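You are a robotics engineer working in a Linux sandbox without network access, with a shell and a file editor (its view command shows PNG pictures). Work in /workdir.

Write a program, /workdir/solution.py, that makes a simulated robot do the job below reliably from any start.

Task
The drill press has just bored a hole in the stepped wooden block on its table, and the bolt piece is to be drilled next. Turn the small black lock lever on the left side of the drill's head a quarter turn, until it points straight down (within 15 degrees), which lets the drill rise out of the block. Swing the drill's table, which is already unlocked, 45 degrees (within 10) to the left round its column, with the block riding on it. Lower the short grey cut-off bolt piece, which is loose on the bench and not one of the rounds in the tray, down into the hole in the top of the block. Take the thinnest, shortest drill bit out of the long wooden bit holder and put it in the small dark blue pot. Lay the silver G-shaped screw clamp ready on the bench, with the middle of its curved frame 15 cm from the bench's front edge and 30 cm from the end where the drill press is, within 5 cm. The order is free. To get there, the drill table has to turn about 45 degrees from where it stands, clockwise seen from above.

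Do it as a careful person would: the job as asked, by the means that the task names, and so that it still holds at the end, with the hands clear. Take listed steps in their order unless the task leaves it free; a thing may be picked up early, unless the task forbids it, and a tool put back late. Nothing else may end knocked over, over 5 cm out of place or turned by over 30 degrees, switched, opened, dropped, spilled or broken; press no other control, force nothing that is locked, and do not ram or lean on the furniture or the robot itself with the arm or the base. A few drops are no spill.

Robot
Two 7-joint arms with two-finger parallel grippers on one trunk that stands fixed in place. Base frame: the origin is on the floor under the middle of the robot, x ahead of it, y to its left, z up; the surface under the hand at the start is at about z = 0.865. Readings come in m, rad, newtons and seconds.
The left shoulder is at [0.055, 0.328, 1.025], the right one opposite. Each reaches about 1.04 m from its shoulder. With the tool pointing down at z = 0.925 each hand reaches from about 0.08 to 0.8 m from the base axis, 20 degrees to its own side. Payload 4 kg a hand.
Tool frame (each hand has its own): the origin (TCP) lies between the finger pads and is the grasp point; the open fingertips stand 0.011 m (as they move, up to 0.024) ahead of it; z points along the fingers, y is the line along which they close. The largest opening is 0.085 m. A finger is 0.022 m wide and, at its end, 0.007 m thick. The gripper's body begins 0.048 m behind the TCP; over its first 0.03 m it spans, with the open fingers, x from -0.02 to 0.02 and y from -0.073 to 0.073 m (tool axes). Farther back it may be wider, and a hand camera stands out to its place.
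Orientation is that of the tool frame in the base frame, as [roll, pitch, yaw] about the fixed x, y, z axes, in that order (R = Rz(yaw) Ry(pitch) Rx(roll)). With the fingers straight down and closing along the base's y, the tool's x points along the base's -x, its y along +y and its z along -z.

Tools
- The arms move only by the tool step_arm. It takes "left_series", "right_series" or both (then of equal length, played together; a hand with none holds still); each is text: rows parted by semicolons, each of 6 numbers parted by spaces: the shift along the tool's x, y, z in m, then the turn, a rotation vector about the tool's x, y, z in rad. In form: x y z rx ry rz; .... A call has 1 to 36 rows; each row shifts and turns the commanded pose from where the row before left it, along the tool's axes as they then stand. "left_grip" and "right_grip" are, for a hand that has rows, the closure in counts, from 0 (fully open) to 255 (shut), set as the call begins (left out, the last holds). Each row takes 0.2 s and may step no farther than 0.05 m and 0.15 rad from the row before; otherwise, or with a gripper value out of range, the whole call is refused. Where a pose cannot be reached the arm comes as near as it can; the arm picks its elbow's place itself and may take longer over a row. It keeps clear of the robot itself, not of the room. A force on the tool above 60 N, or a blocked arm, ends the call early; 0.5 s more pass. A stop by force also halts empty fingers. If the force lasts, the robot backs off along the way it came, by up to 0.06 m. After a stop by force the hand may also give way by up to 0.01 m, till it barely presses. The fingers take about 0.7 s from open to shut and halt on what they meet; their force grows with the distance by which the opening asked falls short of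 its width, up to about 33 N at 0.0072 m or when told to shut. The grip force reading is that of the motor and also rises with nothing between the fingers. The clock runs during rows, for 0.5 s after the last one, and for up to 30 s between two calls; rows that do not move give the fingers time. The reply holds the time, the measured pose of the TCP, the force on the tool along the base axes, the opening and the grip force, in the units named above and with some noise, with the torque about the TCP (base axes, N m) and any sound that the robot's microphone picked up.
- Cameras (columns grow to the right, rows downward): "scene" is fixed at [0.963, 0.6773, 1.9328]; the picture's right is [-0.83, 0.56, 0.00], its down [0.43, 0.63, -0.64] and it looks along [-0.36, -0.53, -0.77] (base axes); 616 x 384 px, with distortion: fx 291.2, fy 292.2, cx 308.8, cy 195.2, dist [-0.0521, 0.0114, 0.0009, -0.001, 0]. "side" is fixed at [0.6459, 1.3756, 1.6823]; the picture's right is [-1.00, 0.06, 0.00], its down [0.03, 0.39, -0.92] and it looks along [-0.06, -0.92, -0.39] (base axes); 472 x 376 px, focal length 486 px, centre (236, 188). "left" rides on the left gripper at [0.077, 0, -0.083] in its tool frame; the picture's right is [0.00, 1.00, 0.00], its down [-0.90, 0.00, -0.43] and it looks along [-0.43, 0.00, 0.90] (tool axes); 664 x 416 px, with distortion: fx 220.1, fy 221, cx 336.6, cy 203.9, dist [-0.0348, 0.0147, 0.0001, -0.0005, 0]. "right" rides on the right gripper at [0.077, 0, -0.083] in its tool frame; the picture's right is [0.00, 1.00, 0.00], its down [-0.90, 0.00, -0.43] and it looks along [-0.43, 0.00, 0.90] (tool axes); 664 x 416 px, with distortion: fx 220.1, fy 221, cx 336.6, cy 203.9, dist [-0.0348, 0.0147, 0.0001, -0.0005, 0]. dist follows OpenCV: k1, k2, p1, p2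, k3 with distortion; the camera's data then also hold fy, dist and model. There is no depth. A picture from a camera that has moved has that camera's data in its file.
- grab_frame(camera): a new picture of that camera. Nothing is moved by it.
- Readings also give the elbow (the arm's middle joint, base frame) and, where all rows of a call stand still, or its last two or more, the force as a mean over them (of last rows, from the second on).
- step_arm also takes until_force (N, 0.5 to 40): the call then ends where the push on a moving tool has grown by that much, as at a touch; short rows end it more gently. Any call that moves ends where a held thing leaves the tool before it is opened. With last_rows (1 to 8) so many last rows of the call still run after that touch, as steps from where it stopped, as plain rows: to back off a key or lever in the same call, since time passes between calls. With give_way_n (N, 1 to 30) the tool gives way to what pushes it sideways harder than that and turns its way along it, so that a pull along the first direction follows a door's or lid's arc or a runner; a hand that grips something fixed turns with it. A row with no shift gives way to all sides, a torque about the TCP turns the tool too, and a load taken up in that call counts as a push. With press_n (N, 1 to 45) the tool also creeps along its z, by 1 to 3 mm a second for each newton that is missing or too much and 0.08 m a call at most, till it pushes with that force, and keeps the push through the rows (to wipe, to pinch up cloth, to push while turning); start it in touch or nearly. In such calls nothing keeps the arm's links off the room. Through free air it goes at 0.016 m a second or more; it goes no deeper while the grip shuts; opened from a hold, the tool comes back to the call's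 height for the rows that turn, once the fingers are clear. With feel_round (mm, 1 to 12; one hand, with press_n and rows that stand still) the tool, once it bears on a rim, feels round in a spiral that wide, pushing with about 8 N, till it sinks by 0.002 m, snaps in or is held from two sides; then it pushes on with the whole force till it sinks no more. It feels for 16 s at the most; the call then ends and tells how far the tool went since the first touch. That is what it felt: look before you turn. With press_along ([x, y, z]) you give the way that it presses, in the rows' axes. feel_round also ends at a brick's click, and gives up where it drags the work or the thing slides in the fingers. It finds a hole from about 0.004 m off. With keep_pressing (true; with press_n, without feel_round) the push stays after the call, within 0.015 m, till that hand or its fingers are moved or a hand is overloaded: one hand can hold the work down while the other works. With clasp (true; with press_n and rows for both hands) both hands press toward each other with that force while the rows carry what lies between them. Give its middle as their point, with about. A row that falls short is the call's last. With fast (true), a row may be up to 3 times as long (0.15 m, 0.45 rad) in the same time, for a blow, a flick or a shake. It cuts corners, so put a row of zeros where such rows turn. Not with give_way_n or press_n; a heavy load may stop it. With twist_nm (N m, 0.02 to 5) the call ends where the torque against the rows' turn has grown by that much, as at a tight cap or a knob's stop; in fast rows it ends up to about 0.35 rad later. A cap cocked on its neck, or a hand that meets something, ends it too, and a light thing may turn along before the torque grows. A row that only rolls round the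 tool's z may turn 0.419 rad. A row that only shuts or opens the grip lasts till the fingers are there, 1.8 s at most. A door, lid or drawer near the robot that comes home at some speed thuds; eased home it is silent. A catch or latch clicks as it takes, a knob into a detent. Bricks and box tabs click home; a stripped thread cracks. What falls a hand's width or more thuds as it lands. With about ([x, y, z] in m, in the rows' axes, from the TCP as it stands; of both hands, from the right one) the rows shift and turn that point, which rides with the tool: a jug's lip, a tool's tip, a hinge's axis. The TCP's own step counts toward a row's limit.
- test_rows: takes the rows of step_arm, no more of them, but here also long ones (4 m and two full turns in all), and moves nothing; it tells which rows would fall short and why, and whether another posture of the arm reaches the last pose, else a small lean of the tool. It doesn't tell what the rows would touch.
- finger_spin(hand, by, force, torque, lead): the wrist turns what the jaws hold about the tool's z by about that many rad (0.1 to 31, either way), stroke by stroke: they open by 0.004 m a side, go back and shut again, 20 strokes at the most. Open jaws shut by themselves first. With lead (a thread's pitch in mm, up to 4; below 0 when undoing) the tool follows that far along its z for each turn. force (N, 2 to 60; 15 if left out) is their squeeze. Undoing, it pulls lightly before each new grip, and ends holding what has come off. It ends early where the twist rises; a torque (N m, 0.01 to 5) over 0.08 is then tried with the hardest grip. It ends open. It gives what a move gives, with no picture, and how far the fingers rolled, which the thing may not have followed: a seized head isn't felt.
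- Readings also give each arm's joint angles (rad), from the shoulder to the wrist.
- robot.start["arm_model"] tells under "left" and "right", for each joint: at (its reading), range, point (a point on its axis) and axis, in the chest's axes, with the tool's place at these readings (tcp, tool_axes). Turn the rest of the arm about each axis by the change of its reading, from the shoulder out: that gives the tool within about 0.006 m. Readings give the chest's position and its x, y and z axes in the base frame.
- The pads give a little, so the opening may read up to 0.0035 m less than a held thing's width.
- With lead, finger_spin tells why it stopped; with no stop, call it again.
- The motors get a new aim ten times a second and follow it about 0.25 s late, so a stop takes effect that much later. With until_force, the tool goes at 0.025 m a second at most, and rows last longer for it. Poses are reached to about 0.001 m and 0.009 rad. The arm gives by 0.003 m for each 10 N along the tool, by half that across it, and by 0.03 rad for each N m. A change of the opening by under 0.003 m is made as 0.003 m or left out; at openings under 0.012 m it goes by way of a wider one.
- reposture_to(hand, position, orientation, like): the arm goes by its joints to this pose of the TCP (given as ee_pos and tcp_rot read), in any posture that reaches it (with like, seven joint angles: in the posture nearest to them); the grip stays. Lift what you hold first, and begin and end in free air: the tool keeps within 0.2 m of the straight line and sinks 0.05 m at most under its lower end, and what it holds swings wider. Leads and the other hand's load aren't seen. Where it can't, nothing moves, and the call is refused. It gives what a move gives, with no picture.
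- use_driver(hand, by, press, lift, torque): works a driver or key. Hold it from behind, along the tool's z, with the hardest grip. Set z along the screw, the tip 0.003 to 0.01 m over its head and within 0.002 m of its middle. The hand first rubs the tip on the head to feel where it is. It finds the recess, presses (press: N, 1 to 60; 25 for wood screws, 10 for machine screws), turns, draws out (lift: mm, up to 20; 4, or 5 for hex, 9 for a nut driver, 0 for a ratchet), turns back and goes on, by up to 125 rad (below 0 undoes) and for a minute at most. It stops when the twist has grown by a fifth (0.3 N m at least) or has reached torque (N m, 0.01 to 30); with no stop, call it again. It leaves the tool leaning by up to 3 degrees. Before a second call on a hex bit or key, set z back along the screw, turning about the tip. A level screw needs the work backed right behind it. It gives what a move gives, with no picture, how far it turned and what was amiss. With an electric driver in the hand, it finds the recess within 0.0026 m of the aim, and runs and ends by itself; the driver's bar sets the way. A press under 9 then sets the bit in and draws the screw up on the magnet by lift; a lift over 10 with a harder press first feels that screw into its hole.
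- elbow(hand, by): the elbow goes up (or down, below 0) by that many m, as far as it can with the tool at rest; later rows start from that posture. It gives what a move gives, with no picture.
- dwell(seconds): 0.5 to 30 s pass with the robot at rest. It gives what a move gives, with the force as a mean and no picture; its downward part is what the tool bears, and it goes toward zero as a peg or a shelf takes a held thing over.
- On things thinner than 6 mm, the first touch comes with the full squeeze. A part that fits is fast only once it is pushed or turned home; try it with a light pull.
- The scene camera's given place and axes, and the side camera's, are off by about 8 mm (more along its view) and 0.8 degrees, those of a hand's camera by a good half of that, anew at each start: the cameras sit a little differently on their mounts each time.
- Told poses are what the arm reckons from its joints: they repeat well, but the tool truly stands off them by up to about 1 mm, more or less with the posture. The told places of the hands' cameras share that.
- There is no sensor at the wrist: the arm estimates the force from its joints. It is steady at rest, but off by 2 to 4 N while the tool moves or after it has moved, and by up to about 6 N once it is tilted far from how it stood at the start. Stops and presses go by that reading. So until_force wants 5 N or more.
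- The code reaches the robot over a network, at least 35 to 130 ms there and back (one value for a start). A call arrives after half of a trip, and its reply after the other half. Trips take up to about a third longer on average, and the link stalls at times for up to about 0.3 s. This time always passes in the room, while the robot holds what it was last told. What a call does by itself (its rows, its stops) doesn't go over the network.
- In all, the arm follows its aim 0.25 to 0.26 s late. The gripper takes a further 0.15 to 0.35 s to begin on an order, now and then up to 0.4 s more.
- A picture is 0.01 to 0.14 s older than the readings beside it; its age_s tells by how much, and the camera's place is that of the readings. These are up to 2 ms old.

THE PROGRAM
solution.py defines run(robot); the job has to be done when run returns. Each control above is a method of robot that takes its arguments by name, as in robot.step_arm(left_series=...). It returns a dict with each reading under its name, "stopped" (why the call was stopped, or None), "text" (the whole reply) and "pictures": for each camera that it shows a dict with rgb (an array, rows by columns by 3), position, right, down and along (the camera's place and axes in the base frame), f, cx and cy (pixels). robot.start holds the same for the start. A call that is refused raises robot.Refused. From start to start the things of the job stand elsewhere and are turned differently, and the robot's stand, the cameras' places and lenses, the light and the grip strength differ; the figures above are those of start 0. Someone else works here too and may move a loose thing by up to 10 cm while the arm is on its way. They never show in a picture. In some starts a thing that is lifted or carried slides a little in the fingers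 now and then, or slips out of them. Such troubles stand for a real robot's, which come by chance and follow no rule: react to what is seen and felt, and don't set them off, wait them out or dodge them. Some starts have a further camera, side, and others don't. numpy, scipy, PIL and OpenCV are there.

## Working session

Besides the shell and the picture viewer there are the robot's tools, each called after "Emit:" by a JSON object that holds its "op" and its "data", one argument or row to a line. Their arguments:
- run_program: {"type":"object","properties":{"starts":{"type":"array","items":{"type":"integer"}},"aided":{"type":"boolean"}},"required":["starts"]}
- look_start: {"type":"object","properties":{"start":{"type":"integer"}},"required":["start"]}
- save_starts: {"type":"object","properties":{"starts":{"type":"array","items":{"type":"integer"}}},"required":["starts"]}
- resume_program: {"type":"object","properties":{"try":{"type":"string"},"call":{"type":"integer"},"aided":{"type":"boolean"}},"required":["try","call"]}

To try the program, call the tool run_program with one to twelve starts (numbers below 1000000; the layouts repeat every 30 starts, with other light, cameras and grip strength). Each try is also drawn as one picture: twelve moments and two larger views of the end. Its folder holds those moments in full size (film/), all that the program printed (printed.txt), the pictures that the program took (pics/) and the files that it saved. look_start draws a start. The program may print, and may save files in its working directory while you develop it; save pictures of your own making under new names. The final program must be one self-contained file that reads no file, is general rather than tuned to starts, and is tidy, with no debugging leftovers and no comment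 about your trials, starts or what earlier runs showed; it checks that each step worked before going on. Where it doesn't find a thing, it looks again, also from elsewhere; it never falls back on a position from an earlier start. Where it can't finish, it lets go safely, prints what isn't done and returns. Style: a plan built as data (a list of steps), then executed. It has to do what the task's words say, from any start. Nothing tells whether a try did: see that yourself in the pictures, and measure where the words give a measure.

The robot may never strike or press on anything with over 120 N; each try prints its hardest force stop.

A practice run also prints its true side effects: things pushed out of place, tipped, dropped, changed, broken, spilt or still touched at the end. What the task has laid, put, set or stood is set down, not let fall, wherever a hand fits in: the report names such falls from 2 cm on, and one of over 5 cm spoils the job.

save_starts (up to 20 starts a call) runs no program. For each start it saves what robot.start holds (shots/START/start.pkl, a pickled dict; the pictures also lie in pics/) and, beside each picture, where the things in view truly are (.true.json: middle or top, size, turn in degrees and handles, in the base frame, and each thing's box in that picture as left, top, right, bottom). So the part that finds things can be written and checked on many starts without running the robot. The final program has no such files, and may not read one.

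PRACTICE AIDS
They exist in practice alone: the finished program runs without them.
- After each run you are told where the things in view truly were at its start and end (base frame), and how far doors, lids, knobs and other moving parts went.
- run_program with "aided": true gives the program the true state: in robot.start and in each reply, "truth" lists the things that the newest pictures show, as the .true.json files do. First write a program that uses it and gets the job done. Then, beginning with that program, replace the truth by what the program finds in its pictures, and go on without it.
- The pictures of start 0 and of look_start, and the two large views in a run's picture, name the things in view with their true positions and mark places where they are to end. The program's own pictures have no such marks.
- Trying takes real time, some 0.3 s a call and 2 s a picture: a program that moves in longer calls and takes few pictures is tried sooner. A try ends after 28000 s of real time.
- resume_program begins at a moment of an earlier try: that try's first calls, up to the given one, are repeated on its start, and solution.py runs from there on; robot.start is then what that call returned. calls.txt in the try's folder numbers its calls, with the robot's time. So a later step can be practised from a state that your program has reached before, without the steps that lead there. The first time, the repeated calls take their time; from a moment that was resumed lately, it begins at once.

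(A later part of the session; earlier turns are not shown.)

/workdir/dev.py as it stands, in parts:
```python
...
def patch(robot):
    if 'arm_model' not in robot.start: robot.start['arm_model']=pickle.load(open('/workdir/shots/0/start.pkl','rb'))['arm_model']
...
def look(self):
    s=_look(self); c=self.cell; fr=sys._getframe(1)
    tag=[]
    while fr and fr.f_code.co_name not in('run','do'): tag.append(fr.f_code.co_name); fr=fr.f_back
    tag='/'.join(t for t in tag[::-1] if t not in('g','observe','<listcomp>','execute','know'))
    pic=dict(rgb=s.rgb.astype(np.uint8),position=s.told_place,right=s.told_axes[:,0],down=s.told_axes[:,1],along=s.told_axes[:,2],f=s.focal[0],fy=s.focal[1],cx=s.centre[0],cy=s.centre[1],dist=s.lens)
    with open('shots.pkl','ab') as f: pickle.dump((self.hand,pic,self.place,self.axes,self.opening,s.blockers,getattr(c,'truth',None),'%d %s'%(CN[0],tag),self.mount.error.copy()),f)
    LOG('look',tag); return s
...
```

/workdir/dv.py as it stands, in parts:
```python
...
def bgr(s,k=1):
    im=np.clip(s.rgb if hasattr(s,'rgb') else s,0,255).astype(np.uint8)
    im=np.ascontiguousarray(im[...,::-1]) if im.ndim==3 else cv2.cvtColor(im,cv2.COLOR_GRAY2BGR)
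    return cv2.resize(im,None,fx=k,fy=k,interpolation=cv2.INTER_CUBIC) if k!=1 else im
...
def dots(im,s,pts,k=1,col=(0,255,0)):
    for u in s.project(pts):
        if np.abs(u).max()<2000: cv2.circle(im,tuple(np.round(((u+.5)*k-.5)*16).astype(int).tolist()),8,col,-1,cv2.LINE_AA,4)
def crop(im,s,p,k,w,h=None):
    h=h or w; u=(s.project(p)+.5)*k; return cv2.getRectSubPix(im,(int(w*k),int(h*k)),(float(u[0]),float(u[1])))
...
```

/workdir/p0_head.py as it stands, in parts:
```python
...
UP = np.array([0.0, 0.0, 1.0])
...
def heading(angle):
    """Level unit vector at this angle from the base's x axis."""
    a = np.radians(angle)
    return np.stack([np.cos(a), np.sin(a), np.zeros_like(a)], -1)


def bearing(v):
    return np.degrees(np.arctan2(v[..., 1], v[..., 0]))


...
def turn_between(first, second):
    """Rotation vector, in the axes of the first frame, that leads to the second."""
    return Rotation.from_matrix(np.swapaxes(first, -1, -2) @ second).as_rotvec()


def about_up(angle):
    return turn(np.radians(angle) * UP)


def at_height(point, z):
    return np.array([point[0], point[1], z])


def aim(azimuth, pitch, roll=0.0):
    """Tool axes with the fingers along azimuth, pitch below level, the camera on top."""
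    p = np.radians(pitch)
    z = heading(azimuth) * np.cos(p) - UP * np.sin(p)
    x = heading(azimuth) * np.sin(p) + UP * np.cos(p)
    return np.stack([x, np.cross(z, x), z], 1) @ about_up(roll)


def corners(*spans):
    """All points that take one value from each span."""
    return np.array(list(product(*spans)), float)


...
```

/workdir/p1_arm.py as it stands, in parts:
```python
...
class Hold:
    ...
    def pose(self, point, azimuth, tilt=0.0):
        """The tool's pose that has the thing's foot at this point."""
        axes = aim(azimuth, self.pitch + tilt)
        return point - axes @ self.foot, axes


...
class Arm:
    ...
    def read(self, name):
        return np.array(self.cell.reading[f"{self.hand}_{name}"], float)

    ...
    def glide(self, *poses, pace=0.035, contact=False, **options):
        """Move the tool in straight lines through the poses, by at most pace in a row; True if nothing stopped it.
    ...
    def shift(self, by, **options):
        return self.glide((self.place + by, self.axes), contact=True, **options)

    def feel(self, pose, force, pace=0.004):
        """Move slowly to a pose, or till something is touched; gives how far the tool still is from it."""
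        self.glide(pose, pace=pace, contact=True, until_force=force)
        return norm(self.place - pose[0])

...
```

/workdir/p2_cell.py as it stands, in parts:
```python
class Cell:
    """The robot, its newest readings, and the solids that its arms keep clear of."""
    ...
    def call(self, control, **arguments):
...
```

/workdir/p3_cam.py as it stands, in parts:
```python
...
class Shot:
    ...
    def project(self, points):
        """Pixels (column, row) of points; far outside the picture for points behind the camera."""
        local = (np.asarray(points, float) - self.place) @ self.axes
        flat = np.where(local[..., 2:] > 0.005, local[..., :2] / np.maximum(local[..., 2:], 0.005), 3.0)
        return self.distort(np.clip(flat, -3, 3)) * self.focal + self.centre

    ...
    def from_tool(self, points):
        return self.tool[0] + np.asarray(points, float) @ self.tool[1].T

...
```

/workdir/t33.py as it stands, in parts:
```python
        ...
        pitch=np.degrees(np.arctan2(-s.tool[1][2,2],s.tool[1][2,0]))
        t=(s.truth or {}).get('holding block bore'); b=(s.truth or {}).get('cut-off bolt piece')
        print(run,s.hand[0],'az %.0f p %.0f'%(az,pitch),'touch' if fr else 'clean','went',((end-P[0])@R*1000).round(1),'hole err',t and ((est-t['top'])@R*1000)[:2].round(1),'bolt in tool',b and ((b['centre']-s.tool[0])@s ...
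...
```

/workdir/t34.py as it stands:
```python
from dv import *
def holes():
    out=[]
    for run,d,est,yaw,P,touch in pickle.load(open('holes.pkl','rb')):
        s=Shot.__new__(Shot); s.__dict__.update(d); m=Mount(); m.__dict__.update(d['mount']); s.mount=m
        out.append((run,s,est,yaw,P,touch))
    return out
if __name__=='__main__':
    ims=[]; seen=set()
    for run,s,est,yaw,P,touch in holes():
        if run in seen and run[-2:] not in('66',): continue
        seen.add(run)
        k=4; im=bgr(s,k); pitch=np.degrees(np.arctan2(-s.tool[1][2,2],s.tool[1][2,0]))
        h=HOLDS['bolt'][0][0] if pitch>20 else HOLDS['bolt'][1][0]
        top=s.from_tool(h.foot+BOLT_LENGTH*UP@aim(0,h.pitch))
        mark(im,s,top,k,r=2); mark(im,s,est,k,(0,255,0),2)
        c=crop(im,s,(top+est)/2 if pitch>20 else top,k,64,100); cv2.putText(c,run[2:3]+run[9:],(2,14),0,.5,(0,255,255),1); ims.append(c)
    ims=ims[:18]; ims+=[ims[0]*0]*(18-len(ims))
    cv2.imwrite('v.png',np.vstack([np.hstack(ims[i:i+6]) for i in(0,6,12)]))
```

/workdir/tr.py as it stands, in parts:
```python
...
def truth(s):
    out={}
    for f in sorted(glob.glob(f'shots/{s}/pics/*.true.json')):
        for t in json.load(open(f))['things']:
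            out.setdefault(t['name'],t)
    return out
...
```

View /workdir/v.png

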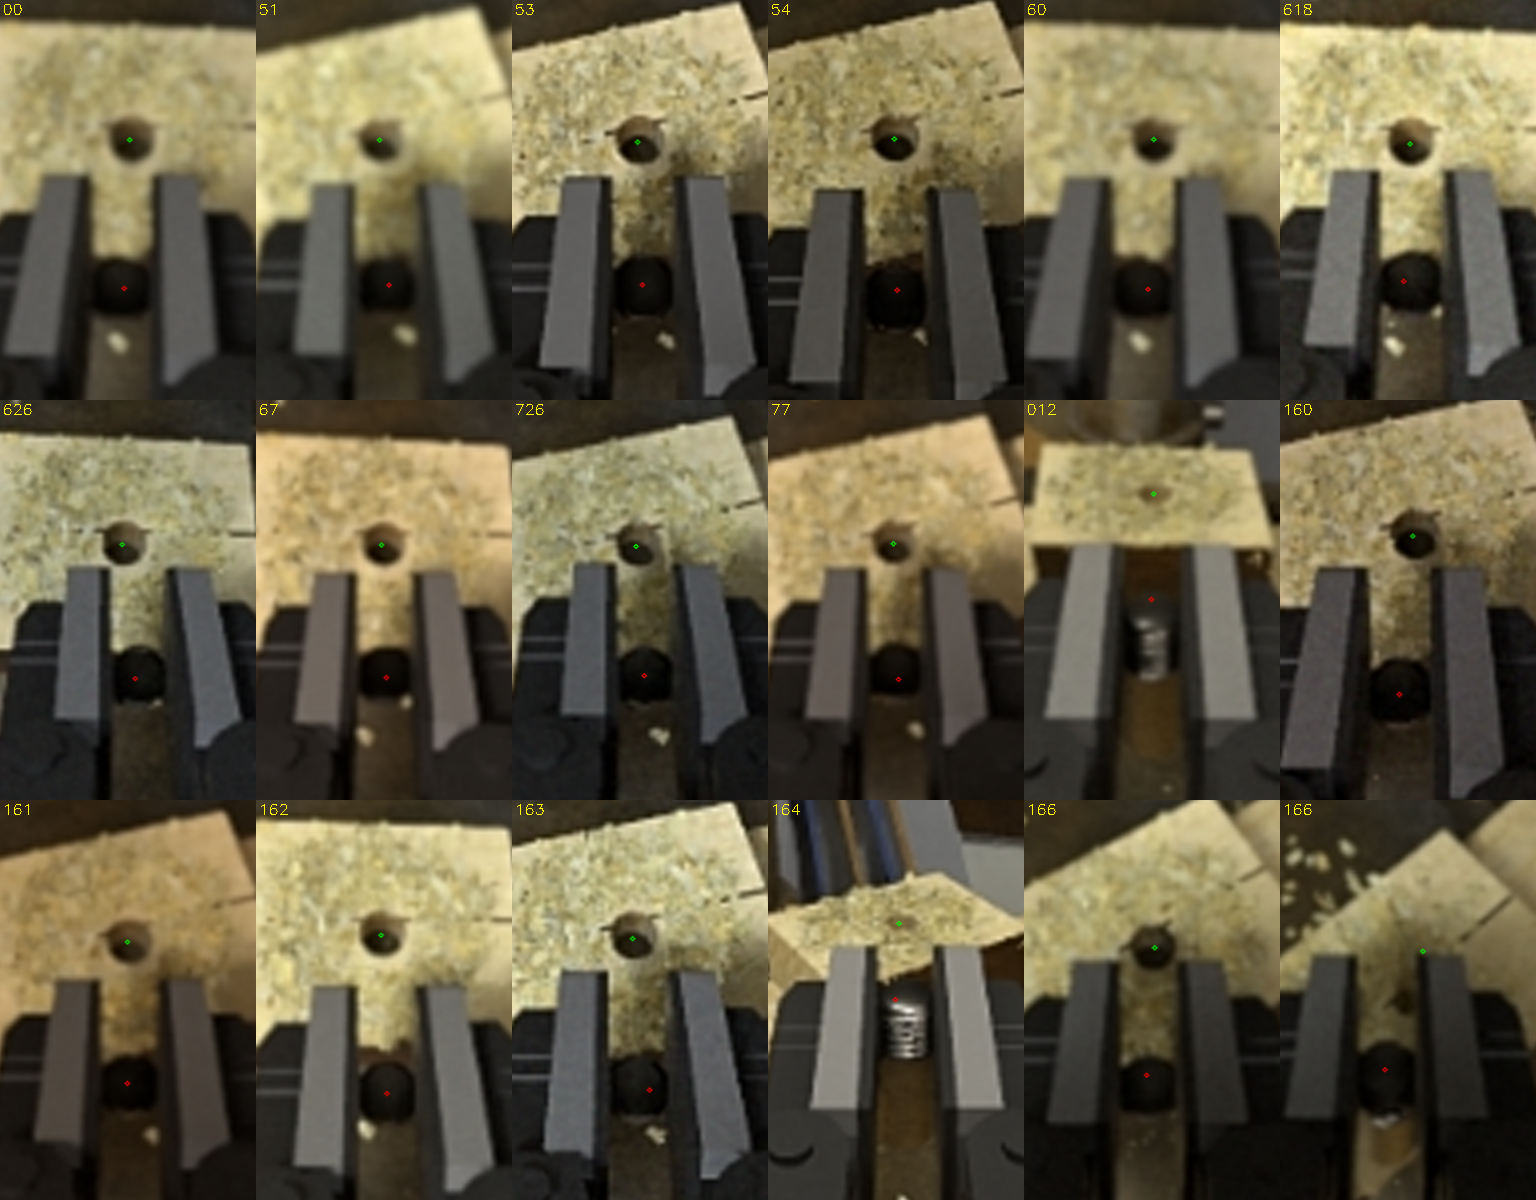

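```bash
cd /workdir && grep -n "def circle" -A4 p0_head.py; cat > t35.py <<'E'
from t34 import *
def outline_shift(shot, points, outward, reach=0.002):
    steps=np.linspace(-reach,reach,41); shift=np.zeros(3)
    img=cv2.GaussianBlur(shot.rgb.mean(2),(0,0),0.5)
    for _ in range(3):
        P=points[:,None]+shift+steps[:,None]*outward[:,None]
        u=shot.project(P); v=ndimage.map_coordinates(img,[u[...,1],u[...,0]],order=3)
        rise=np.gradient(v,axis=1); off=steps[rise.argmax(1)]; w=np.sqrt(np.clip(rise.max(1)/np.percentile(rise.max(1),60),0,1))
        r=least_squares(lambda x:w*(outward[:,:2]@x[:2]+x[2]-off)*1000,np.zeros(3),loss='cauchy',f_scale=0.15,x_scale=0.001)
        shift[:2]+=r.x[:2]
    return shift,r.x[2],np.median(np.abs(r.fun)),points+shift+(off[:,None]-0)*outward-np.r_[r.x[:2],0]
if __name__=='__main__':
    ims=[];seen=set()
    for run,s,est,yaw,P,touch in holes():
        if run in seen and run[-2:] not in('66',): continue
        seen.add(run)
        az=bearing(np.cross(UP,s.tool[1][:,1])); R=about_up(az); pitch=np.degrees(np.arctan2(-s.tool[1][2,2],s.tool[1][2,0]))
        if pitch<20: continue
        out=heading(np.arange(0,360,10))
        sh,g,res,E=outline_shift(s,est+0.005*out,out)
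        h=HOLDS['bolt'][0][0]; top=s.from_tool(h.foot+BOLT_LENGTH*UP@aim(0,h.pitch))
        arc=heading(az+np.linspace(-45,45,13))
        tips=s.from_tool(corners(np.linspace(-0.002,0.008,8),(-BOLT_RADIUS,BOLT_RADIUS),(0.024,))); inward=np.tile([s.tool[1][:,1],-s.tool[1][:,1]],(8,1))
        sb,gb,resb,Eb=outline_shift(s,np.vstack([top+BOLT_RADIUS*arc,tips]),np.vstack([arc,inward]),0.003)
        t=s.truth['holding block bore']['top']; b=np.array(s.truth['cut-off bolt piece']['centre'])
        print(run,'hole shift',(sh@R*1000)[:2].round(2),'grow %.2f res %.2f'%(g*1000,res),'| bolt',(sb@R*1000)[:2].round(2),'grow %.2f res %.2f'%(gb*1000,resb),'| rel err vs truth',((((est+sh)-(top+sb))-(t-b))@R*1000)[:2].round(1))
        k=6; im=bgr(s,k); dots(im,s,E,k); dots(im,s,Eb,k,(0,0,255)); c=crop(im,s,(top+est)/2,k,42,66); cv2.putText(c,run[2:3]+run[9:],(2,14),0,.5,(0,255,255),1); ims.append(c)
    ims=ims[:18]; ims+=[ims[0]*0]*(18-len(ims))
    cv2.imwrite('v.png',np.vstack([np.hstack(ims[i:i+6]) for i in(0,6,12)]))
E
python3 t35.py
```

```text
97:def circle(radius, z, count=16):
98-    return radius * heading(np.arange(count) * 360 / count) + z * UP
99-
100-
101-def disc(radius, z, spacing):
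010_start0 hole shift [ 0.12 -0.49] grow -0.49 res 0.04 | bolt [-1.22  0.49] grow 0.63 res 0.11 | rel err vs truth [-0.2 -0.2]
015_start1 hole shift [ 0.12 -0.36] grow -0.48 res 0.07 | bolt [-0.49  0.05] grow -0.19 res 0.14 | rel err vs truth [ 0.6 -0.2]
015_start3 hole shift [ 0.47 -0.51] grow -0.12 res 0.07 | bolt [-1.13 -0.33] grow 0.41 res 0.10 | rel err vs truth [0.7 0.4]
015_start4 hole shift [ 0.36 -0.2 ] grow -0.18 res 0.07 | bolt [-0.9   0.04] grow 0.45 res 0.11 | rel err vs truth [-0.4  0.1]
016_start0 hole shift [ 0.02 -0.13] grow -0.51 res 0.09 | bolt [-1.19  0.78] grow 0.53 res 0.09 | rel err vs truth [1.2 0.4]
016_start18 hole shift [ 0.58 -0.26] grow -0.32 res 0.10 | bolt [-0.88 -1.11] grow 0.22 res 0.07 | rel err vs truth [ 0.5 -0.3]
016_start26 hole shift [ 0.29 -0.46] grow -0.20 res 0.08 | bolt [-0.66 -0.38] grow 0.69 res 0.08 | rel err vs truth [0.6 0.1]
016_start7 hole shift [ 0.22 -0.54] grow -0.33 res 0.03 | bolt [-0.44  0.2 ] grow 0.36 res 0.08 | rel err vs truth [ 0.9 -0.2]
017_start26 hole shift [ 0.61 -0.53] grow -0.20 res 0.11 | bolt [-0.73 -0.41] grow 0.21 res 0.13 | rel err vs truth [0.5 0.6]
017_start7 hole shift [ 0.48 -0.14] grow -0.30 res 0.10 | bolt [0.22 0.52] grow 0.47 res 0.10 | rel err vs truth [0.8 0.6]
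021_start60 hole shift [ 0.38 -0.46] grow -0.19 res 0.10 | bolt [-0.84  0.03] grow 0.68 res 0.05 | rel err vs truth [ 1.1 -0.2]
021_start61 hole shift [ 0.16 -0.46] grow -0.35 res 0.05 | bolt [-1.23 -0.23] grow 0.58 res 0.07 | rel err vs truth [0.5 1.3]
021_start62 hole shift [ 0.4  -0.35] grow -0.24 res 0.06 | bolt [-0.63 -0.37] grow 0.27 res 0.12 | rel err vs truth [ 0.9 -0. ]
021_start63 hole shift [ 0.68 -0.22] grow -0.19 res 0.08 | bolt [0.09 1.04] grow 0.28 res 0.11 | rel err vs truth [0.5 0.6]
021_start66 hole shift [0.15 0.39] grow -0.31 res 0.08 | bolt [-2.76 -0.41] grow 0.58 res 0.10 | rel err vs truth [1.3 0.8]
021_start66 hole shift [-0.71 -0.44] grow 0.55 res 0.61 | bolt [-1.22 -0.38] grow 0.38 res 0.09 | rel err vs truth [ 5.2 -1.7]
021_start67 hole shift [ 0.52 -0.77] grow -0.27 res 0.07 | bolt [-2.24 -0.43] grow 0.57 res 0.11 | rel err vs truth [0.9 0.2]
021_start68 hole shift [ 0.78 -0.08] grow -0.22 res 0.06 | bolt [-1.9   0.01] grow 0.63 res 0.11 | rel err vs truth [ 1.4 -0.1]
```

View /workdir/v.png

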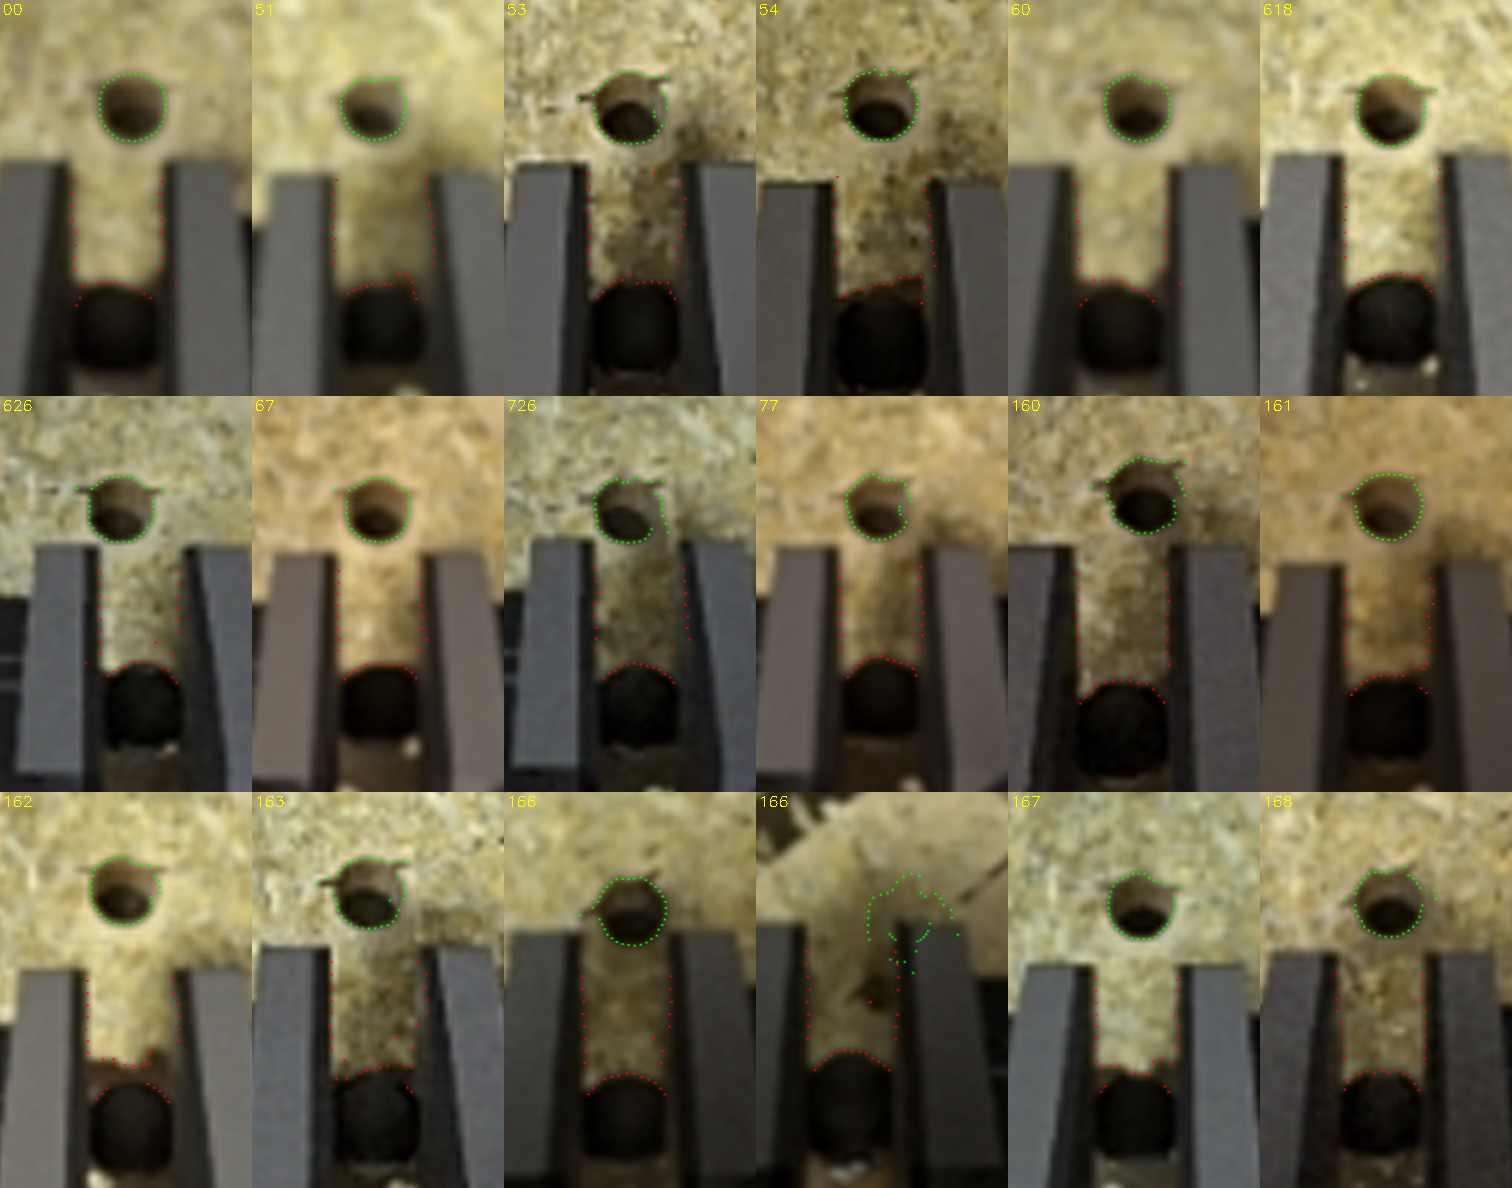

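```bash
cd /workdir; for r in 60 62 66 64; do grep -n -B4 -A2 "look insert_bolt$" runs/021_start$r/log.txt | grep -v HELD | cut -c1-170 | head -7; done; sed -n 108,116p runs/021_start66/calls.txt | cut -c1-150
```

```text
234-[139 353s] step r [ 0.6661 -0.1857  1.0971] F [ 3.4 -3.2 -0.9] w 0.0092 f34   
235-[139 353s]   reach r 24 ways az -60 p 50 cost 0.0 q [ 0.6  0.7  0.2  0.8 -2.6 -1.5  1.6] cpu0.8
238:[141 354s] look insert_bolt
239-[141 354s]   fit 0.71 d=[-1.   1.3  0. ] -1.3 cpu0.1
240-[141 354s]   note block [ 0.6824 -0.216   1.033 ] -44.6  err [0.4 0. ] true [ 0.682 -0.216  1.009] yaw -135.0 tilt None cpu0.0
183-[115 277s] step r [ 0.6545 -0.1381  1.0974] F [-0.8 -1.1  1.3] w 0.0092 f41   
184-[115 277s]   reach r 24 ways az -45 p 50 cost 0.0 q [ 0.3  0.7 -0.8  1.  -2.  -1.6  1.4] cpu0.2
187:[117 279s] look insert_bolt
188-[117 279s]   fit 0.76 d=[ 0.5 -0.3  0. ] -0.1 cpu0.1
189-[117 279s]   note block [ 0.6813 -0.1651  1.033 ] -44.8  err [-0.7  0.9] true [ 0.682 -0.166  1.009] yaw -135.0 tilt None cpu0.0
180-[112 266s] step l [ 0.6717 -0.1364  1.0972] F [-0.4 -0.9  1.1] w 0.0092 f32   
181-[112 266s]   reach l 24 ways az -75 p 50 cost 0.0 q [ 0.2  1.1 -1.4  0.6  0.9  1.3  0.5] cpu0.2
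184:[114 267s] look insert_bolt
185-[114 267s]   fit 0.58 d=[-1.3  0.7  0. ] -0.2 cpu0.1
186-[114 267s]   note block [ 0.6793 -0.1702  1.033 ] -44.6  err [-0.7 -2.2] true [ 0.68  -0.168  1.009] yaw -134.0 tilt None cpu0.0
--
200-[120 324s] step l [ 0.6699 -0.1355  1.0978] F [-0.7 -1.3  0.5] w 0.0092 f32   
394-[227 545s] step r [ 0.6453 -0.2363  1.0864] F [ 0.9 -4.2 -1.5] w 0.0092 f28   
395-[227 545s]   reach r 24 ways az -75 p -0 cost 0.0 q [ 1.1  1.4  1.5  1.1  0.1  1.4 -1.5] cpu0.3
398:[229 546s] look insert_bolt
399-[229 546s]   fit 0.31 d=[0.4 0.8 0. ] -1.4 cpu0.1
400-[229 546s]   note block [ 0.6815 -0.369   1.033 ] -44.6  err [ 0.5 -2. ] true [ 0.681 -0.367  1.009] yaw -134.0 tilt None cpu0.0
--
412-[235 576s] step r [ 0.6126 -0.2477  1.0865] F [-1.4 -3.9 -1.9] w 0.0092 f28   
108 227.2 s grab_frame
109 258.5 s step_arm
110 261.1 s step_arm
111 265.0 s step_arm
112 265.9 s step_arm
113 267.2 s dwell
114 267.4 s grab_frame
115 270.6 s step_arm
116 273.0 s step_arm
```

```bash
cd /workdir && cat > exp1.py <<'E'
import dev
from dev import *
from t35 import outline_shift
def setup(robot,run,hand,k=0):
    patch(robot); cell=Cell(robot); arm=cell.arms[hand]
    import t34
    _,s,est,yaw,P,touch=[h for h in t34.holes() if h[0]==run][k]
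    arm.mount.error=s.mount.error; arm.mount.wood=s.mount.wood; arm.mount.matches=[0]*50
    cell.call('dwell',seconds=0.5)
    return cell,arm,est,bearing(np.cross(UP,s.tool[1][:,1]))
def measure(arm,mouth,az,hold):
    s=arm.look(); R=about_up(az)
    out=heading(np.arange(0,360,10))
    sh,g,res,E=outline_shift(s,mouth+0.0048*out,out)
    top=s.from_tool(hold.foot+BOLT_LENGTH*UP@aim(0,hold.pitch)); arc=heading(az+np.linspace(-45,45,13))
    tips=s.from_tool(corners(np.linspace(-0.002,0.008,8),(-BOLT_RADIUS,BOLT_RADIUS),(0.024,))); inward=np.tile([s.tool[1][:,1],-s.tool[1][:,1]],(8,1))
    sb,gb,resb,Eb=outline_shift(s,np.vstack([top+BOLT_RADIUS*arc,tips]),np.vstack([arc,inward]),0.003)
    print('hole',(sh@R*1000).round(2),'g %.2f res %.2f'%(g*1000,res),'bolt',(sb@R*1000).round(2),'g %.2f res %.2f'%(gb*1000,resb))
    return mouth+sh,sb,s
def run(robot):
    cell,arm,est,az=setup(robot,'021_start66','left'); hold=arm.hold=HOLDS['bolt'][0][0]; R=about_up(az)
    arm.glide(hold.pose(est+0.006*UP-0.026*heading(az),az),pace=0.01)
    mouth,sb,_=measure(arm,est,az,hold)
    arm.glide(hold.pose(est+0.006*UP,az),pace=0.01)
    _,sb,s=measure(arm,est,az,hold)
    goal=mouth-sb
    for dx,dy in [(2,0),(-2,0),(0,2),(0,-2),(1.2,0),(-1.2,0),(0,1.2),(0,-1.2),(.6,0),(-.6,0),(0,.6),(0,-.6),(0,0)]:
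        p=goal+R@[dx/1000,dy/1000,0]
        for _ in range(2): arm.glide(hold.pose(p+0.002*UP,az),pace=0.005)
        e0=(arm.foot-goal)@R*1000; F0=arm.read('force')
        left=arm.feel(hold.pose(p-0.005*UP,az),6,0.001)
        print((dx,dy),'above',e0.round(2),'end',((arm.foot-goal)@R*1000).round(2),'dF',((arm.read('force')-F0)@R).round(1),'rot',(turn_between(arm.axes,aim(az,50))*1000).round(1),cell.reading['stopped'] and 'touch',cell.reading['t'])
        arm.glide(hold.pose(p+0.002*UP,az),pace=0.005,contact=True)
    arm.glide(hold.pose(est+0.006*UP-0.026*heading(az),az),pace=0.01)
    measure(arm,est,az,hold)
E
echo "import sys; sys.path.insert(0,'/workdir'); import os
cwd=os.getcwd(); os.chdir('/workdir'); import exp1, t34; H=t34.holes(); t34.holes=lambda:H; os.chdir(cwd)
run=exp1.run" > solution.py; cat driver.py
```

```text
import sys,os; sys.path.insert(0,'/workdir')
import dev
def run(robot):
    dev.TRACK[0]=False
    dev.run(robot)
```

Emit:
{"op": "resume_program", "data": {
  "try": "021_start66",
  "call": 114,
  "aided": true
}}

```text
start 66: the program ran to its end; ended at 334 s after 62 calls; force stops 0; side effects: bolt piece is still touched; picture: runs/022_start66/film.png
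truly, at the start (base frame, m): quill lock lever middle [0.61, -0.203, 1.272], turned to 90.0 degrees (shut 0.0, open 90.0); drill table middle [0.676, -0.247, 0.978], turned to 0.0 degrees (shut 0.0, open 60.0); cut-off bolt piece middle [0.451, 0.116, 0.878], turned 17.0 degrees; holding block bore top [0.652, -0.261, 1.009], turned -90.0 degrees; dip pot middle [1.034, 0.134, 0.89], turned 57.0 degrees; rusty screw clamp middle [0.552, 0.195, 0.877], turned -90.0 degrees; start button middle [0.589, -0.247, 1.289], slid to -0.0 (shut 0.0, open 0.004); chuck sleeve middle [0.652, -0.261, 1.155], turned to 0.0 degrees (shut -290.0, open 700.0); speed dial middle [0.582, -0.267, 1.319], turned to -0.0 degrees (shut 0.0, open 220.0); 9.5 mm drill bit middle [0.652, -0.261, 1.089], turned -90.0 degrees; chuck collar middle [0.652, -0.261, 1.179], turned to -0.0 degrees (shut 0.0, open 360.0); vice screw middle [0.57, 0.419, 0.908], turned to -0.0 degrees (shut -4200.0, open 3540.0); quill middle [0.652, -0.261, 1.256], slid to -0.0 (shut -0.036, open 0.014); split holding block middle [0.652, -0.255, 1.01], turned -90.0 degrees; clamp pad middle [0.515, 0.184, 0.877], slid to 0.0 (shut -0.034, open 0.058); vice jaw middle [0.57, 0.51, 0.897], slid to -0.0 (shut -0.035, open 0.03)
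truly, at the end (base frame, m): quill lock lever middle [0.635, -0.201, 1.247], turned to -0.0 degrees (shut 0.0, open 90.0); drill table middle [0.707, -0.175, 0.978], turned to 44.1 degrees (shut 0.0, open 60.0); cut-off bolt piece middle [0.673, -0.14, 1.053], turned 12.0 degrees; holding block bore top [0.677, -0.166, 1.009], turned -134.0 degrees; dip pot middle [1.034, 0.134, 0.89], turned 57.0 degrees; rusty screw clamp middle [0.552, 0.195, 0.877], turned -90.0 degrees; split holding block middle [0.682, -0.162, 1.01], turned -134.0 degrees; 9.5 mm drill bit middle [0.652, -0.261, 1.125], turned -90.0 degrees; chuck sleeve middle [0.652, -0.261, 1.191], turned to 0.0 degrees (shut -290.0, open 700.0); chuck collar middle [0.652, -0.261, 1.215], turned to -0.0 degrees (shut 0.0, open 360.0); table collar middle [0.781, -0.25, 0.96], slid to -0.013 (shut 0.0, open 0.13); quill middle [0.652, -0.261, 1.292], slid to -0.036 (shut -0.036, open 0.014); brass round middle [0.736, -0.001, 0.874], turned -8.0 degrees; start button middle [0.589, -0.247, 1.289], slid to -0.0 (shut 0.0, open 0.004); table lock lever middle [0.807, -0.319, 0.962], turned to 0.3 degrees (shut 0.0, open 90.0); stock tray middle [0.71, 0.02, 0.873], turned -90.0 degrees
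truly, parts that move: quill lock lever turns from 0 (shut) to 90 (open) degrees: 90 at the start, -0 to 90 on the way, -0 at the end; drill table turns from 0 (shut) to 60 (open) degrees: 0 at the start, 0 to 44.1 on the way, 44.1 at the end; start button slides from 0 (shut) to 4 (open) mm: -0 at the start, -0 to -0 on the way, -0 at the end; chuck sleeve turns from -290 (shut) to 700 (open) degrees: 0 at the start, 0 to 0 on the way, 0 at the end; speed dial turns from 0 (shut) to 220 (open) degrees: -0 at the start, -0 to -0 on the way, -0 at the end; chuck collar turns from 0 (shut) to 360 (open) degrees: -0 at the start, -0 to -0 on the way, -0 at the end; vice screw turns from -4200 (shut) to 3540 (open) degrees: -0 at the start, -0 to -0 on the way, -0 at the end; quill slides from -36 (shut) to 14 (open) mm: -0 at the start, -36 to -0 on the way, -36 at the end
hole [0.33 0.39 0.  ] g 0.05 res 0.06 bolt [-2.55 -0.32  0.  ] g 0.70 res 0.13
hole [0.22 0.21 0.  ] g 0.37 res 0.20 bolt [-2.23  0.11  0.  ] g 0.49 res 0.13
(2, 0) above [ 1.78 -0.11  2.13] end [2.31 1.26 0.79] dF [ 1.4 -2.3  1.1] rot [-4.  -5.9  6.6] touch 277.6
(-2, 0) above [-2.64  0.66  2.52] end [-2.26  0.88  0.59] dF [-0.3 -0.3  5.6] rot [-10.2  -5.9  -6.4] None 282.1
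(0, 2) above [0.97 1.32 0.36] end [ 1.3   1.14 -0.01] dF [ 1.5 -1.6  4.4] rot [-7.1 -6.9 -4.1] None 286.1
(0, -2) above [ 0.57 -3.2  -0.54] end [-0.06 -3.33 -0.83] dF [ 1.7 -1.7  0.8] rot [ 6.2 -3.9  0.4] touch 290.4
(1.2, 0) above [ 0.79 -0.34  1.84] end [ 1.08 -0.79  0.15] dF [-1.1 -1.   2.1] rot [3.1 0.1 6.6] touch 294.7
(-1.2, 0) above [-0.26 -0.81  2.11] end [-1.12 -0.41 -0.42] dF [0.3 0.3 1.8] rot [ 6.8 -4.9 -2.6] touch 299.5
(0, 1.2) above [-0.15  0.96  2.  ] end [-0.33  1.43 -0.19] dF [1.1 0.1 5.5] rot [-2.  -8.9  0.5] None 304.0
(0, -1.2) above [ 0.05 -1.13  1.93] end [ 0.23 -0.8  -0.43] dF [ 0.1 -0.   5.5] rot [-10.4  -3.9  -2.6] None 308.2
(0.6, 0) above [1.04 0.45 2.06] end [ 0.17 -0.44 -0.44] dF [ 0.5 -1.1  5.5] rot [ 3.9 -1.9 -4.1] None 312.6
(-0.6, 0) above [-0.94  0.56  1.96] end [-0.17 -0.26 -0.61] dF [0.4 0.3 4.6] rot [-6.  -6.9  0.5] None 316.8
(0, 0.6) above [-0.16  0.92  3.58] end [-0.86 -0.06 -0.87] dF [-0.8  0.4  0.8] rot [ 0.8  2.1 -6.4] touch 321.7
(0, -0.6) above [ 0.52 -1.14  2.06] end [ 0.79 -0.97 -0.82] dF [0.1 0.8 1.2] rot [ 4.5 -4.9 -1.1] touch 326.5
(0, 0) above [-0.51 -0.01  2.46] end [ 0.15 -0.09 -0.83] dF [0.1 0.9 4.9] rot [ 4.5 -3.9 -1.1] None 330.9
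hole [-2.48 -2.13  0.  ] g -0.02 res 0.09 bolt [-2.98 -0.32  0.  ] g 0.96 res 0.07
```

```bash
cd /workdir && cat > exp2.py <<'E'
from exp1 import *
def hook(arm,mouth,az,tilt):
    hold=arm.hold; side=np.sign(tilt); u=side*heading(az)
    def pose(point,t):
        axes=aim(az,hold.pitch+t)
        return point-axes@(hold.foot+BOLT_RADIUS*side*heading(0)@aim(0,hold.pitch)),axes
    arm.glide(pose(mouth+0.001*u+0.004*UP,tilt),pace=0.01)
    arm.feel(pose(mouth+0.001*u-0.005*UP,tilt),5,0.001)
    edge=lambda: arm.place+arm.axes@(hold.foot+BOLT_RADIUS*side*heading(0)@aim(0,hold.pitch))
    R=about_up(az); rel=lambda:((edge()-mouth)@R*1000).round(1)
    print('  touch',rel(),arm.read('force').round(1),arm.cell.reading['stopped'] and 'stop')
    z=max(edge()[2]-mouth[2]-0.001,-0.0045)
    arm.glide(pose(mouth+0.006*u+z*UP,tilt),pace=0.001,contact=True); print('  drag',rel(),arm.read('force').round(1))
    arm.glide(pose(mouth+0.009*u+(z-0.001)*UP,0),pace=0.008,contact=True); print('  up',rel(),arm.read('force').round(1))
    arm.feel(pose(mouth+0.009*u-0.012*UP,0),6,0.002); print('  down',rel(),arm.read('force').round(1),arm.cell.reading['t'])
    return arm.foot[2]-mouth[2]
def trials(robot,run,hand,cases,k=0,hold=HOLDS['bolt'][0][0]):
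    cell,arm,est,az=setup(robot,run,hand,k); arm.hold=hold; R=about_up(az)
    for dx,dy,tilt in cases:
        arm.glide(hold.pose(est+0.006*UP-0.026*heading(az),az),pace=0.01)
        mouth,sb,s=measure(arm,est,az,hold); T={t['name']:t for t in cell.truth.values()}
        print('CASE',dx,dy,tilt,'bolt tilt',T['cut-off bolt piece']['tilt'],'hole',T['holding block bore']['top'])
        d=hook(arm,mouth-sb+R@[dx/1000,dy/1000,0],az,tilt)
        print('  =>','IN' if d<-0.009 else 'FAILED')
        est=at_height(arm.foot+sb,est[2]) if d<-0.009 else mouth
        arm.glide(hold.pose(at_height(arm.foot,est[2]+0.006),az),pace=0.004,contact=True)
def run(robot):
    trials(robot,'021_start66','left',[(0,0,-25),(0,1.5,-25),(2,0,-25),(0,0,20),(-2,-1.5,20),(0,2.5,20),(2,-2,-25),(-2,2,20)])
E
sed -i 's/exp1/exp2/g' solution.py
```

```text
(no output)
```

Emit:
{"op": "resume_program", "data": {
  "try": "021_start66",
  "call": 114,
  "aided": true
}}

```text
start 66: the program crashed; ended at 316 s after 32 calls; force stops 0; side effects: bolt piece is still touched; picture: runs/023_start66/film.png
truly, at the start (base frame, m): quill lock lever middle [0.61, -0.203, 1.272], turned to 90.0 degrees (shut 0.0, open 90.0); drill table middle [0.676, -0.247, 0.978], turned to 0.0 degrees (shut 0.0, open 60.0); cut-off bolt piece middle [0.451, 0.116, 0.878], turned 17.0 degrees; holding block bore top [0.652, -0.261, 1.009], turned -90.0 degrees; dip pot middle [1.034, 0.134, 0.89], turned 57.0 degrees; rusty screw clamp middle [0.552, 0.195, 0.877], turned -90.0 degrees; start button middle [0.589, -0.247, 1.289], slid to -0.0 (shut 0.0, open 0.004); chuck sleeve middle [0.652, -0.261, 1.155], turned to 0.0 degrees (shut -290.0, open 700.0); speed dial middle [0.582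, -0.267, 1.319], turned to -0.0 degrees (shut 0.0, open 220.0); 9.5 mm drill bit middle [0.652, -0.261, 1.089], turned -90.0 degrees; chuck collar middle [0.652, -0.261, 1.179], turned to -0.0 degrees (shut 0.0, open 360.0); vice screw middle [0.57, 0.419, 0.908], turned to -0.0 degrees (shut -4200.0, open 3540.0); quill middle [0.652, -0.261, 1.256], slid to -0.0 (shut -0.036, open 0.014); split holding block middle [0.652, -0.255, 1.01], turned -90.0 degrees; clamp pad middle [0.515, 0.184, 0.877], slid to 0.0 (shut -0.034, open 0.058); vice jaw middle [0.57, 0.51, 0.897], slid to -0.0 (shut -0.035, open 0.03)
truly, at the end (base frame, m): quill lock lever middle [0.635, -0.201, 1.247], turned to -0.0 degrees (shut 0.0, open 90.0); drill table middle [0.707, -0.175, 0.978], turned to 44.1 degrees (shut 0.0, open 60.0); cut-off bolt piece middle [0.676, -0.148, 1.052], turned 15.0 degrees; holding block bore top [0.68, -0.161, 1.009], turned -135.0 degrees; dip pot middle [1.034, 0.134, 0.89], turned 57.0 degrees; rusty screw clamp middle [0.552, 0.195, 0.877], turned -90.0 degrees; split holding block middle [0.684, -0.158, 1.01], turned -135.0 degrees; 9.5 mm drill bit middle [0.652, -0.261, 1.125], turned -90.0 degrees; chuck sleeve middle [0.652, -0.261, 1.191], turned to 0.0 degrees (shut -290.0, open 700.0); chuck collar middle [0.652, -0.261, 1.215], turned to -0.0 degrees (shut 0.0, open 360.0); table collar middle [0.781, -0.25, 0.96], slid to -0.013 (shut 0.0, open 0.13); aluminium round middle [0.683, -0.027, 0.874], turned 12.0 degrees; aluminium round middle [0.729, -0.034, 0.874], turned 100.0 degrees; table lock lever middle [0.807, -0.319, 0.962], turned to 0.3 degrees (shut 0.0, open 90.0); start button middle [0.589, -0.247, 1.289], slid to -0.0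 (shut 0.0, open 0.004); brass round middle [0.736, -0.001, 0.874], turned -8.0 degrees
truly, parts that move: quill lock lever turns from 0 (shut) to 90 (open) degrees: 90 at the start, -0 to 90 on the way, -0 at the end; drill table turns from 0 (shut) to 60 (open) degrees: 0 at the start, 0 to 44.1 on the way, 44.1 at the end; start button slides from 0 (shut) to 4 (open) mm: -0 at the start, -0 to -0 on the way, -0 at the end; chuck sleeve turns from -290 (shut) to 700 (open) degrees: 0 at the start, 0 to 0 on the way, 0 at the end; speed dial turns from 0 (shut) to 220 (open) degrees: -0 at the start, -0 to -0 on the way, -0 at the end; chuck collar turns from 0 (shut) to 360 (open) degrees: -0 at the start, -0 to -0 on the way, -0 at the end; vice screw turns from -4200 (shut) to 3540 (open) degrees: -0 at the start, -0 to -0 on the way, -0 at the end; quill slides from -36 (shut) to 14 (open) mm: -0 at the start, -0 to -0 on the way, -0 at the end
hole [0.4 0.5 0. ] g 0.04 res 0.06 bolt [-2.8  -0.13  0.  ] g 0.72 res 0.14
CASE 0 0 -25 bolt tilt 0 hole [0.68, -0.168, 1.009]
  touch [-1.   0.5  0.7] [-3.1 -1.   6.5] None
  drag [-5.7  0.2 -2. ] [-2.1 -0.9  7. ]
  up [-9.6  1.  -2.1] [-1.6  1.2  5.6]
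  down [-9.4  1.1 -3.1] [-0.7 -0.9  0.4] 281.9
  => FAILED
hole [-2.68  0.75  0.  ] g -0.01 res 0.09 bolt [-2.81 -0.1   0.  ] g 0.64 res 0.08
CASE 0 1.5 -25 bolt tilt 2 hole [0.68, -0.165, 1.009]
  touch [-1.1 -1.  -0.1] [-0.9  0.1  4.2] stop
  drag [-6.1  0.8 -0.6] [-0.2 -1.8  4.3]
  up [-8.7 -0.  -2.5] [ 1.3 -1.5  1.6]
  down [ -9.1  -0.1 -11.9] [-1.4  0.6  1.6] 296.4
  => IN
hole [ 1.29 -0.82  0.  ] g -0.02 res 0.08 bolt [-3.61 -0.09  0.  ] g 1.02 res 0.14
CASE 2 0 -25 bolt tilt 0 hole [0.68, -0.162, 1.009]
  touch [-1.6 -0.2  0.8] [-0.2 -1.   3.4] stop
  drag [-5.2 -0.6  0. ] [-0.7 -0.2  4.2]
  up [-8.9  1.1 -2.5] [-0.9 -1.8  1.3]
  down [ -9.1   0.3 -10.8] [ 0.2 -1.5  2.6] 311.0
  => IN
hole [ 1.11 -0.45  0.  ] g -0.00 res 0.08 bolt [-4.07 -0.13  0.  ] g 1.00 res 0.10
CASE 0 0 20 bolt tilt 0 hole [0.68, -0.161, 1.009]
Traceback (most recent call last):
  File "/workdir/exp2.py", line 28, in run
    trials(robot,'021_start66','left',[(0,0,-25),(0,1.5,-25),(2,0,-25),(0,0,20),(-2,-1.5,20),(0,2.5,20),(2,-2,-25),(-2,2,20)])
    ~~~~~~^^^^^^^^^^^^^^^^^^^^^^^^^^^^^^^^^^^^^^^^^^^^^^^^^^^^^^^^^^^^^^^^^^^^^^^^^^^^^^^^^^^^^^^^^^^^^^^^^^^^^^^^^^^^^^^^^^^^
  File "/workdir/exp2.py", line 23, in trials
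    d=hook(arm,mouth-sb+R@[dx/1000,dy/1000,0],az,tilt)
  File "/workdir/exp2.py", line 7, in hook
    arm.glide(pose(mouth+0.001*u+0.004*UP,tilt),pace=0.01)
    ~~~~~~~~~^^^^^^^^^^^^^^^^^^^^^^^^^^^^^^^^^^^^^^^^^^^^^
  File "/workdir/p1_arm.py", line 388, in glide
    raise Trouble(f"the {self.hand} arm was stopped: {stopped}") if stopped else NoWay("a pose is out of reach")
dv.NoWay: a pose is out of reach
```

```bash
cd /workdir && cat > exp2.py <<'E'
from exp1 import *
def hook(arm,mouth,az,tilt,sb):
    hold=arm.hold; side=np.sign(tilt); u=side*heading(az)
    low=hold.foot+BOLT_RADIUS*side*heading(0)@aim(0,hold.pitch)+sb@aim(az,hold.pitch)
    def pose(point,t):
        axes=aim(az,hold.pitch+t)
        return point-axes@low,axes
    arm.glide(pose(mouth+0.001*u+0.003*UP,tilt),pace=0.01)
    R=about_up(az); edge=lambda: arm.place+arm.axes@low
    log=[]
    def rel(n): log.append('%s %s F%s%s'%(n,((edge()-mouth)@R*1000).round(1),(arm.read('force')@R).round(0)[[0,2]],'!'*bool(arm.cell.reading['stopped'])))
    arm.feel(pose(mouth+0.001*u-0.004*UP,tilt),5,0.001); rel('touch')
    z=edge()[2]-mouth[2]
    arm.glide(pose(mouth+0.006*u+z*UP,tilt),pace=0.001,contact=True); rel('drag')
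    arm.glide(pose(mouth+0.009*u+(z-0.002)*UP,0),pace=0.008,contact=True); rel('up')
    for _ in range(3):
        left=arm.feel(pose(mouth+0.009*u-0.012*UP,0),7,0.002); rel('down')
        if left<0.003: break
    print('  ',' | '.join(log))
    return arm.foot[2]-mouth[2]
def trials(robot,run,hand,cases,k=0,hold=HOLDS['bolt'][0][0]):
    cell,arm,est,az=setup(robot,run,hand,k); arm.hold=hold; R=about_up(az)
    for dx,dy,tilt in cases:
        arm.glide(hold.pose(est+0.006*UP-0.026*heading(az),az),pace=0.01)
        mouth,sb,s=measure(arm,est,az,hold); T=cell.truth
        print('CASE',dx,dy,tilt,'bolt tilt',T['cut-off bolt piece']['tilt'],'hole',T['holding block bore']['top'],'in tool',((T['cut-off bolt piece']['centre']-arm.place)@arm.axes*1000).round(1))
        d=hook(arm,mouth+R@[dx/1000,dy/1000,0],az,tilt,sb)
        print('  =>','IN' if d<-0.009 else 'FAILED')
        if d<-0.009: arm.glide((arm.place+(-np.sign(tilt)*0.004*heading(az)),arm.axes),pace=0.002,contact=True)
        est=at_height(arm.foot+sb,est[2]) if d<-0.009 else mouth
        arm.glide(hold.pose(at_height(arm.foot,est[2]+0.006),az),pace=0.004,contact=True)
def run(robot):
    trials(robot,'021_start66','left',[(0,0,-25),(0,0,-35),(0,2,-25),(0,-2,-35),(2,1,-25),(-2,-1,-35),(-2,-1.5,-25),(2,1.5,-35),(0,-2.5,-25),(0,2.5,-35)])
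E
```

```text
(no output)
```

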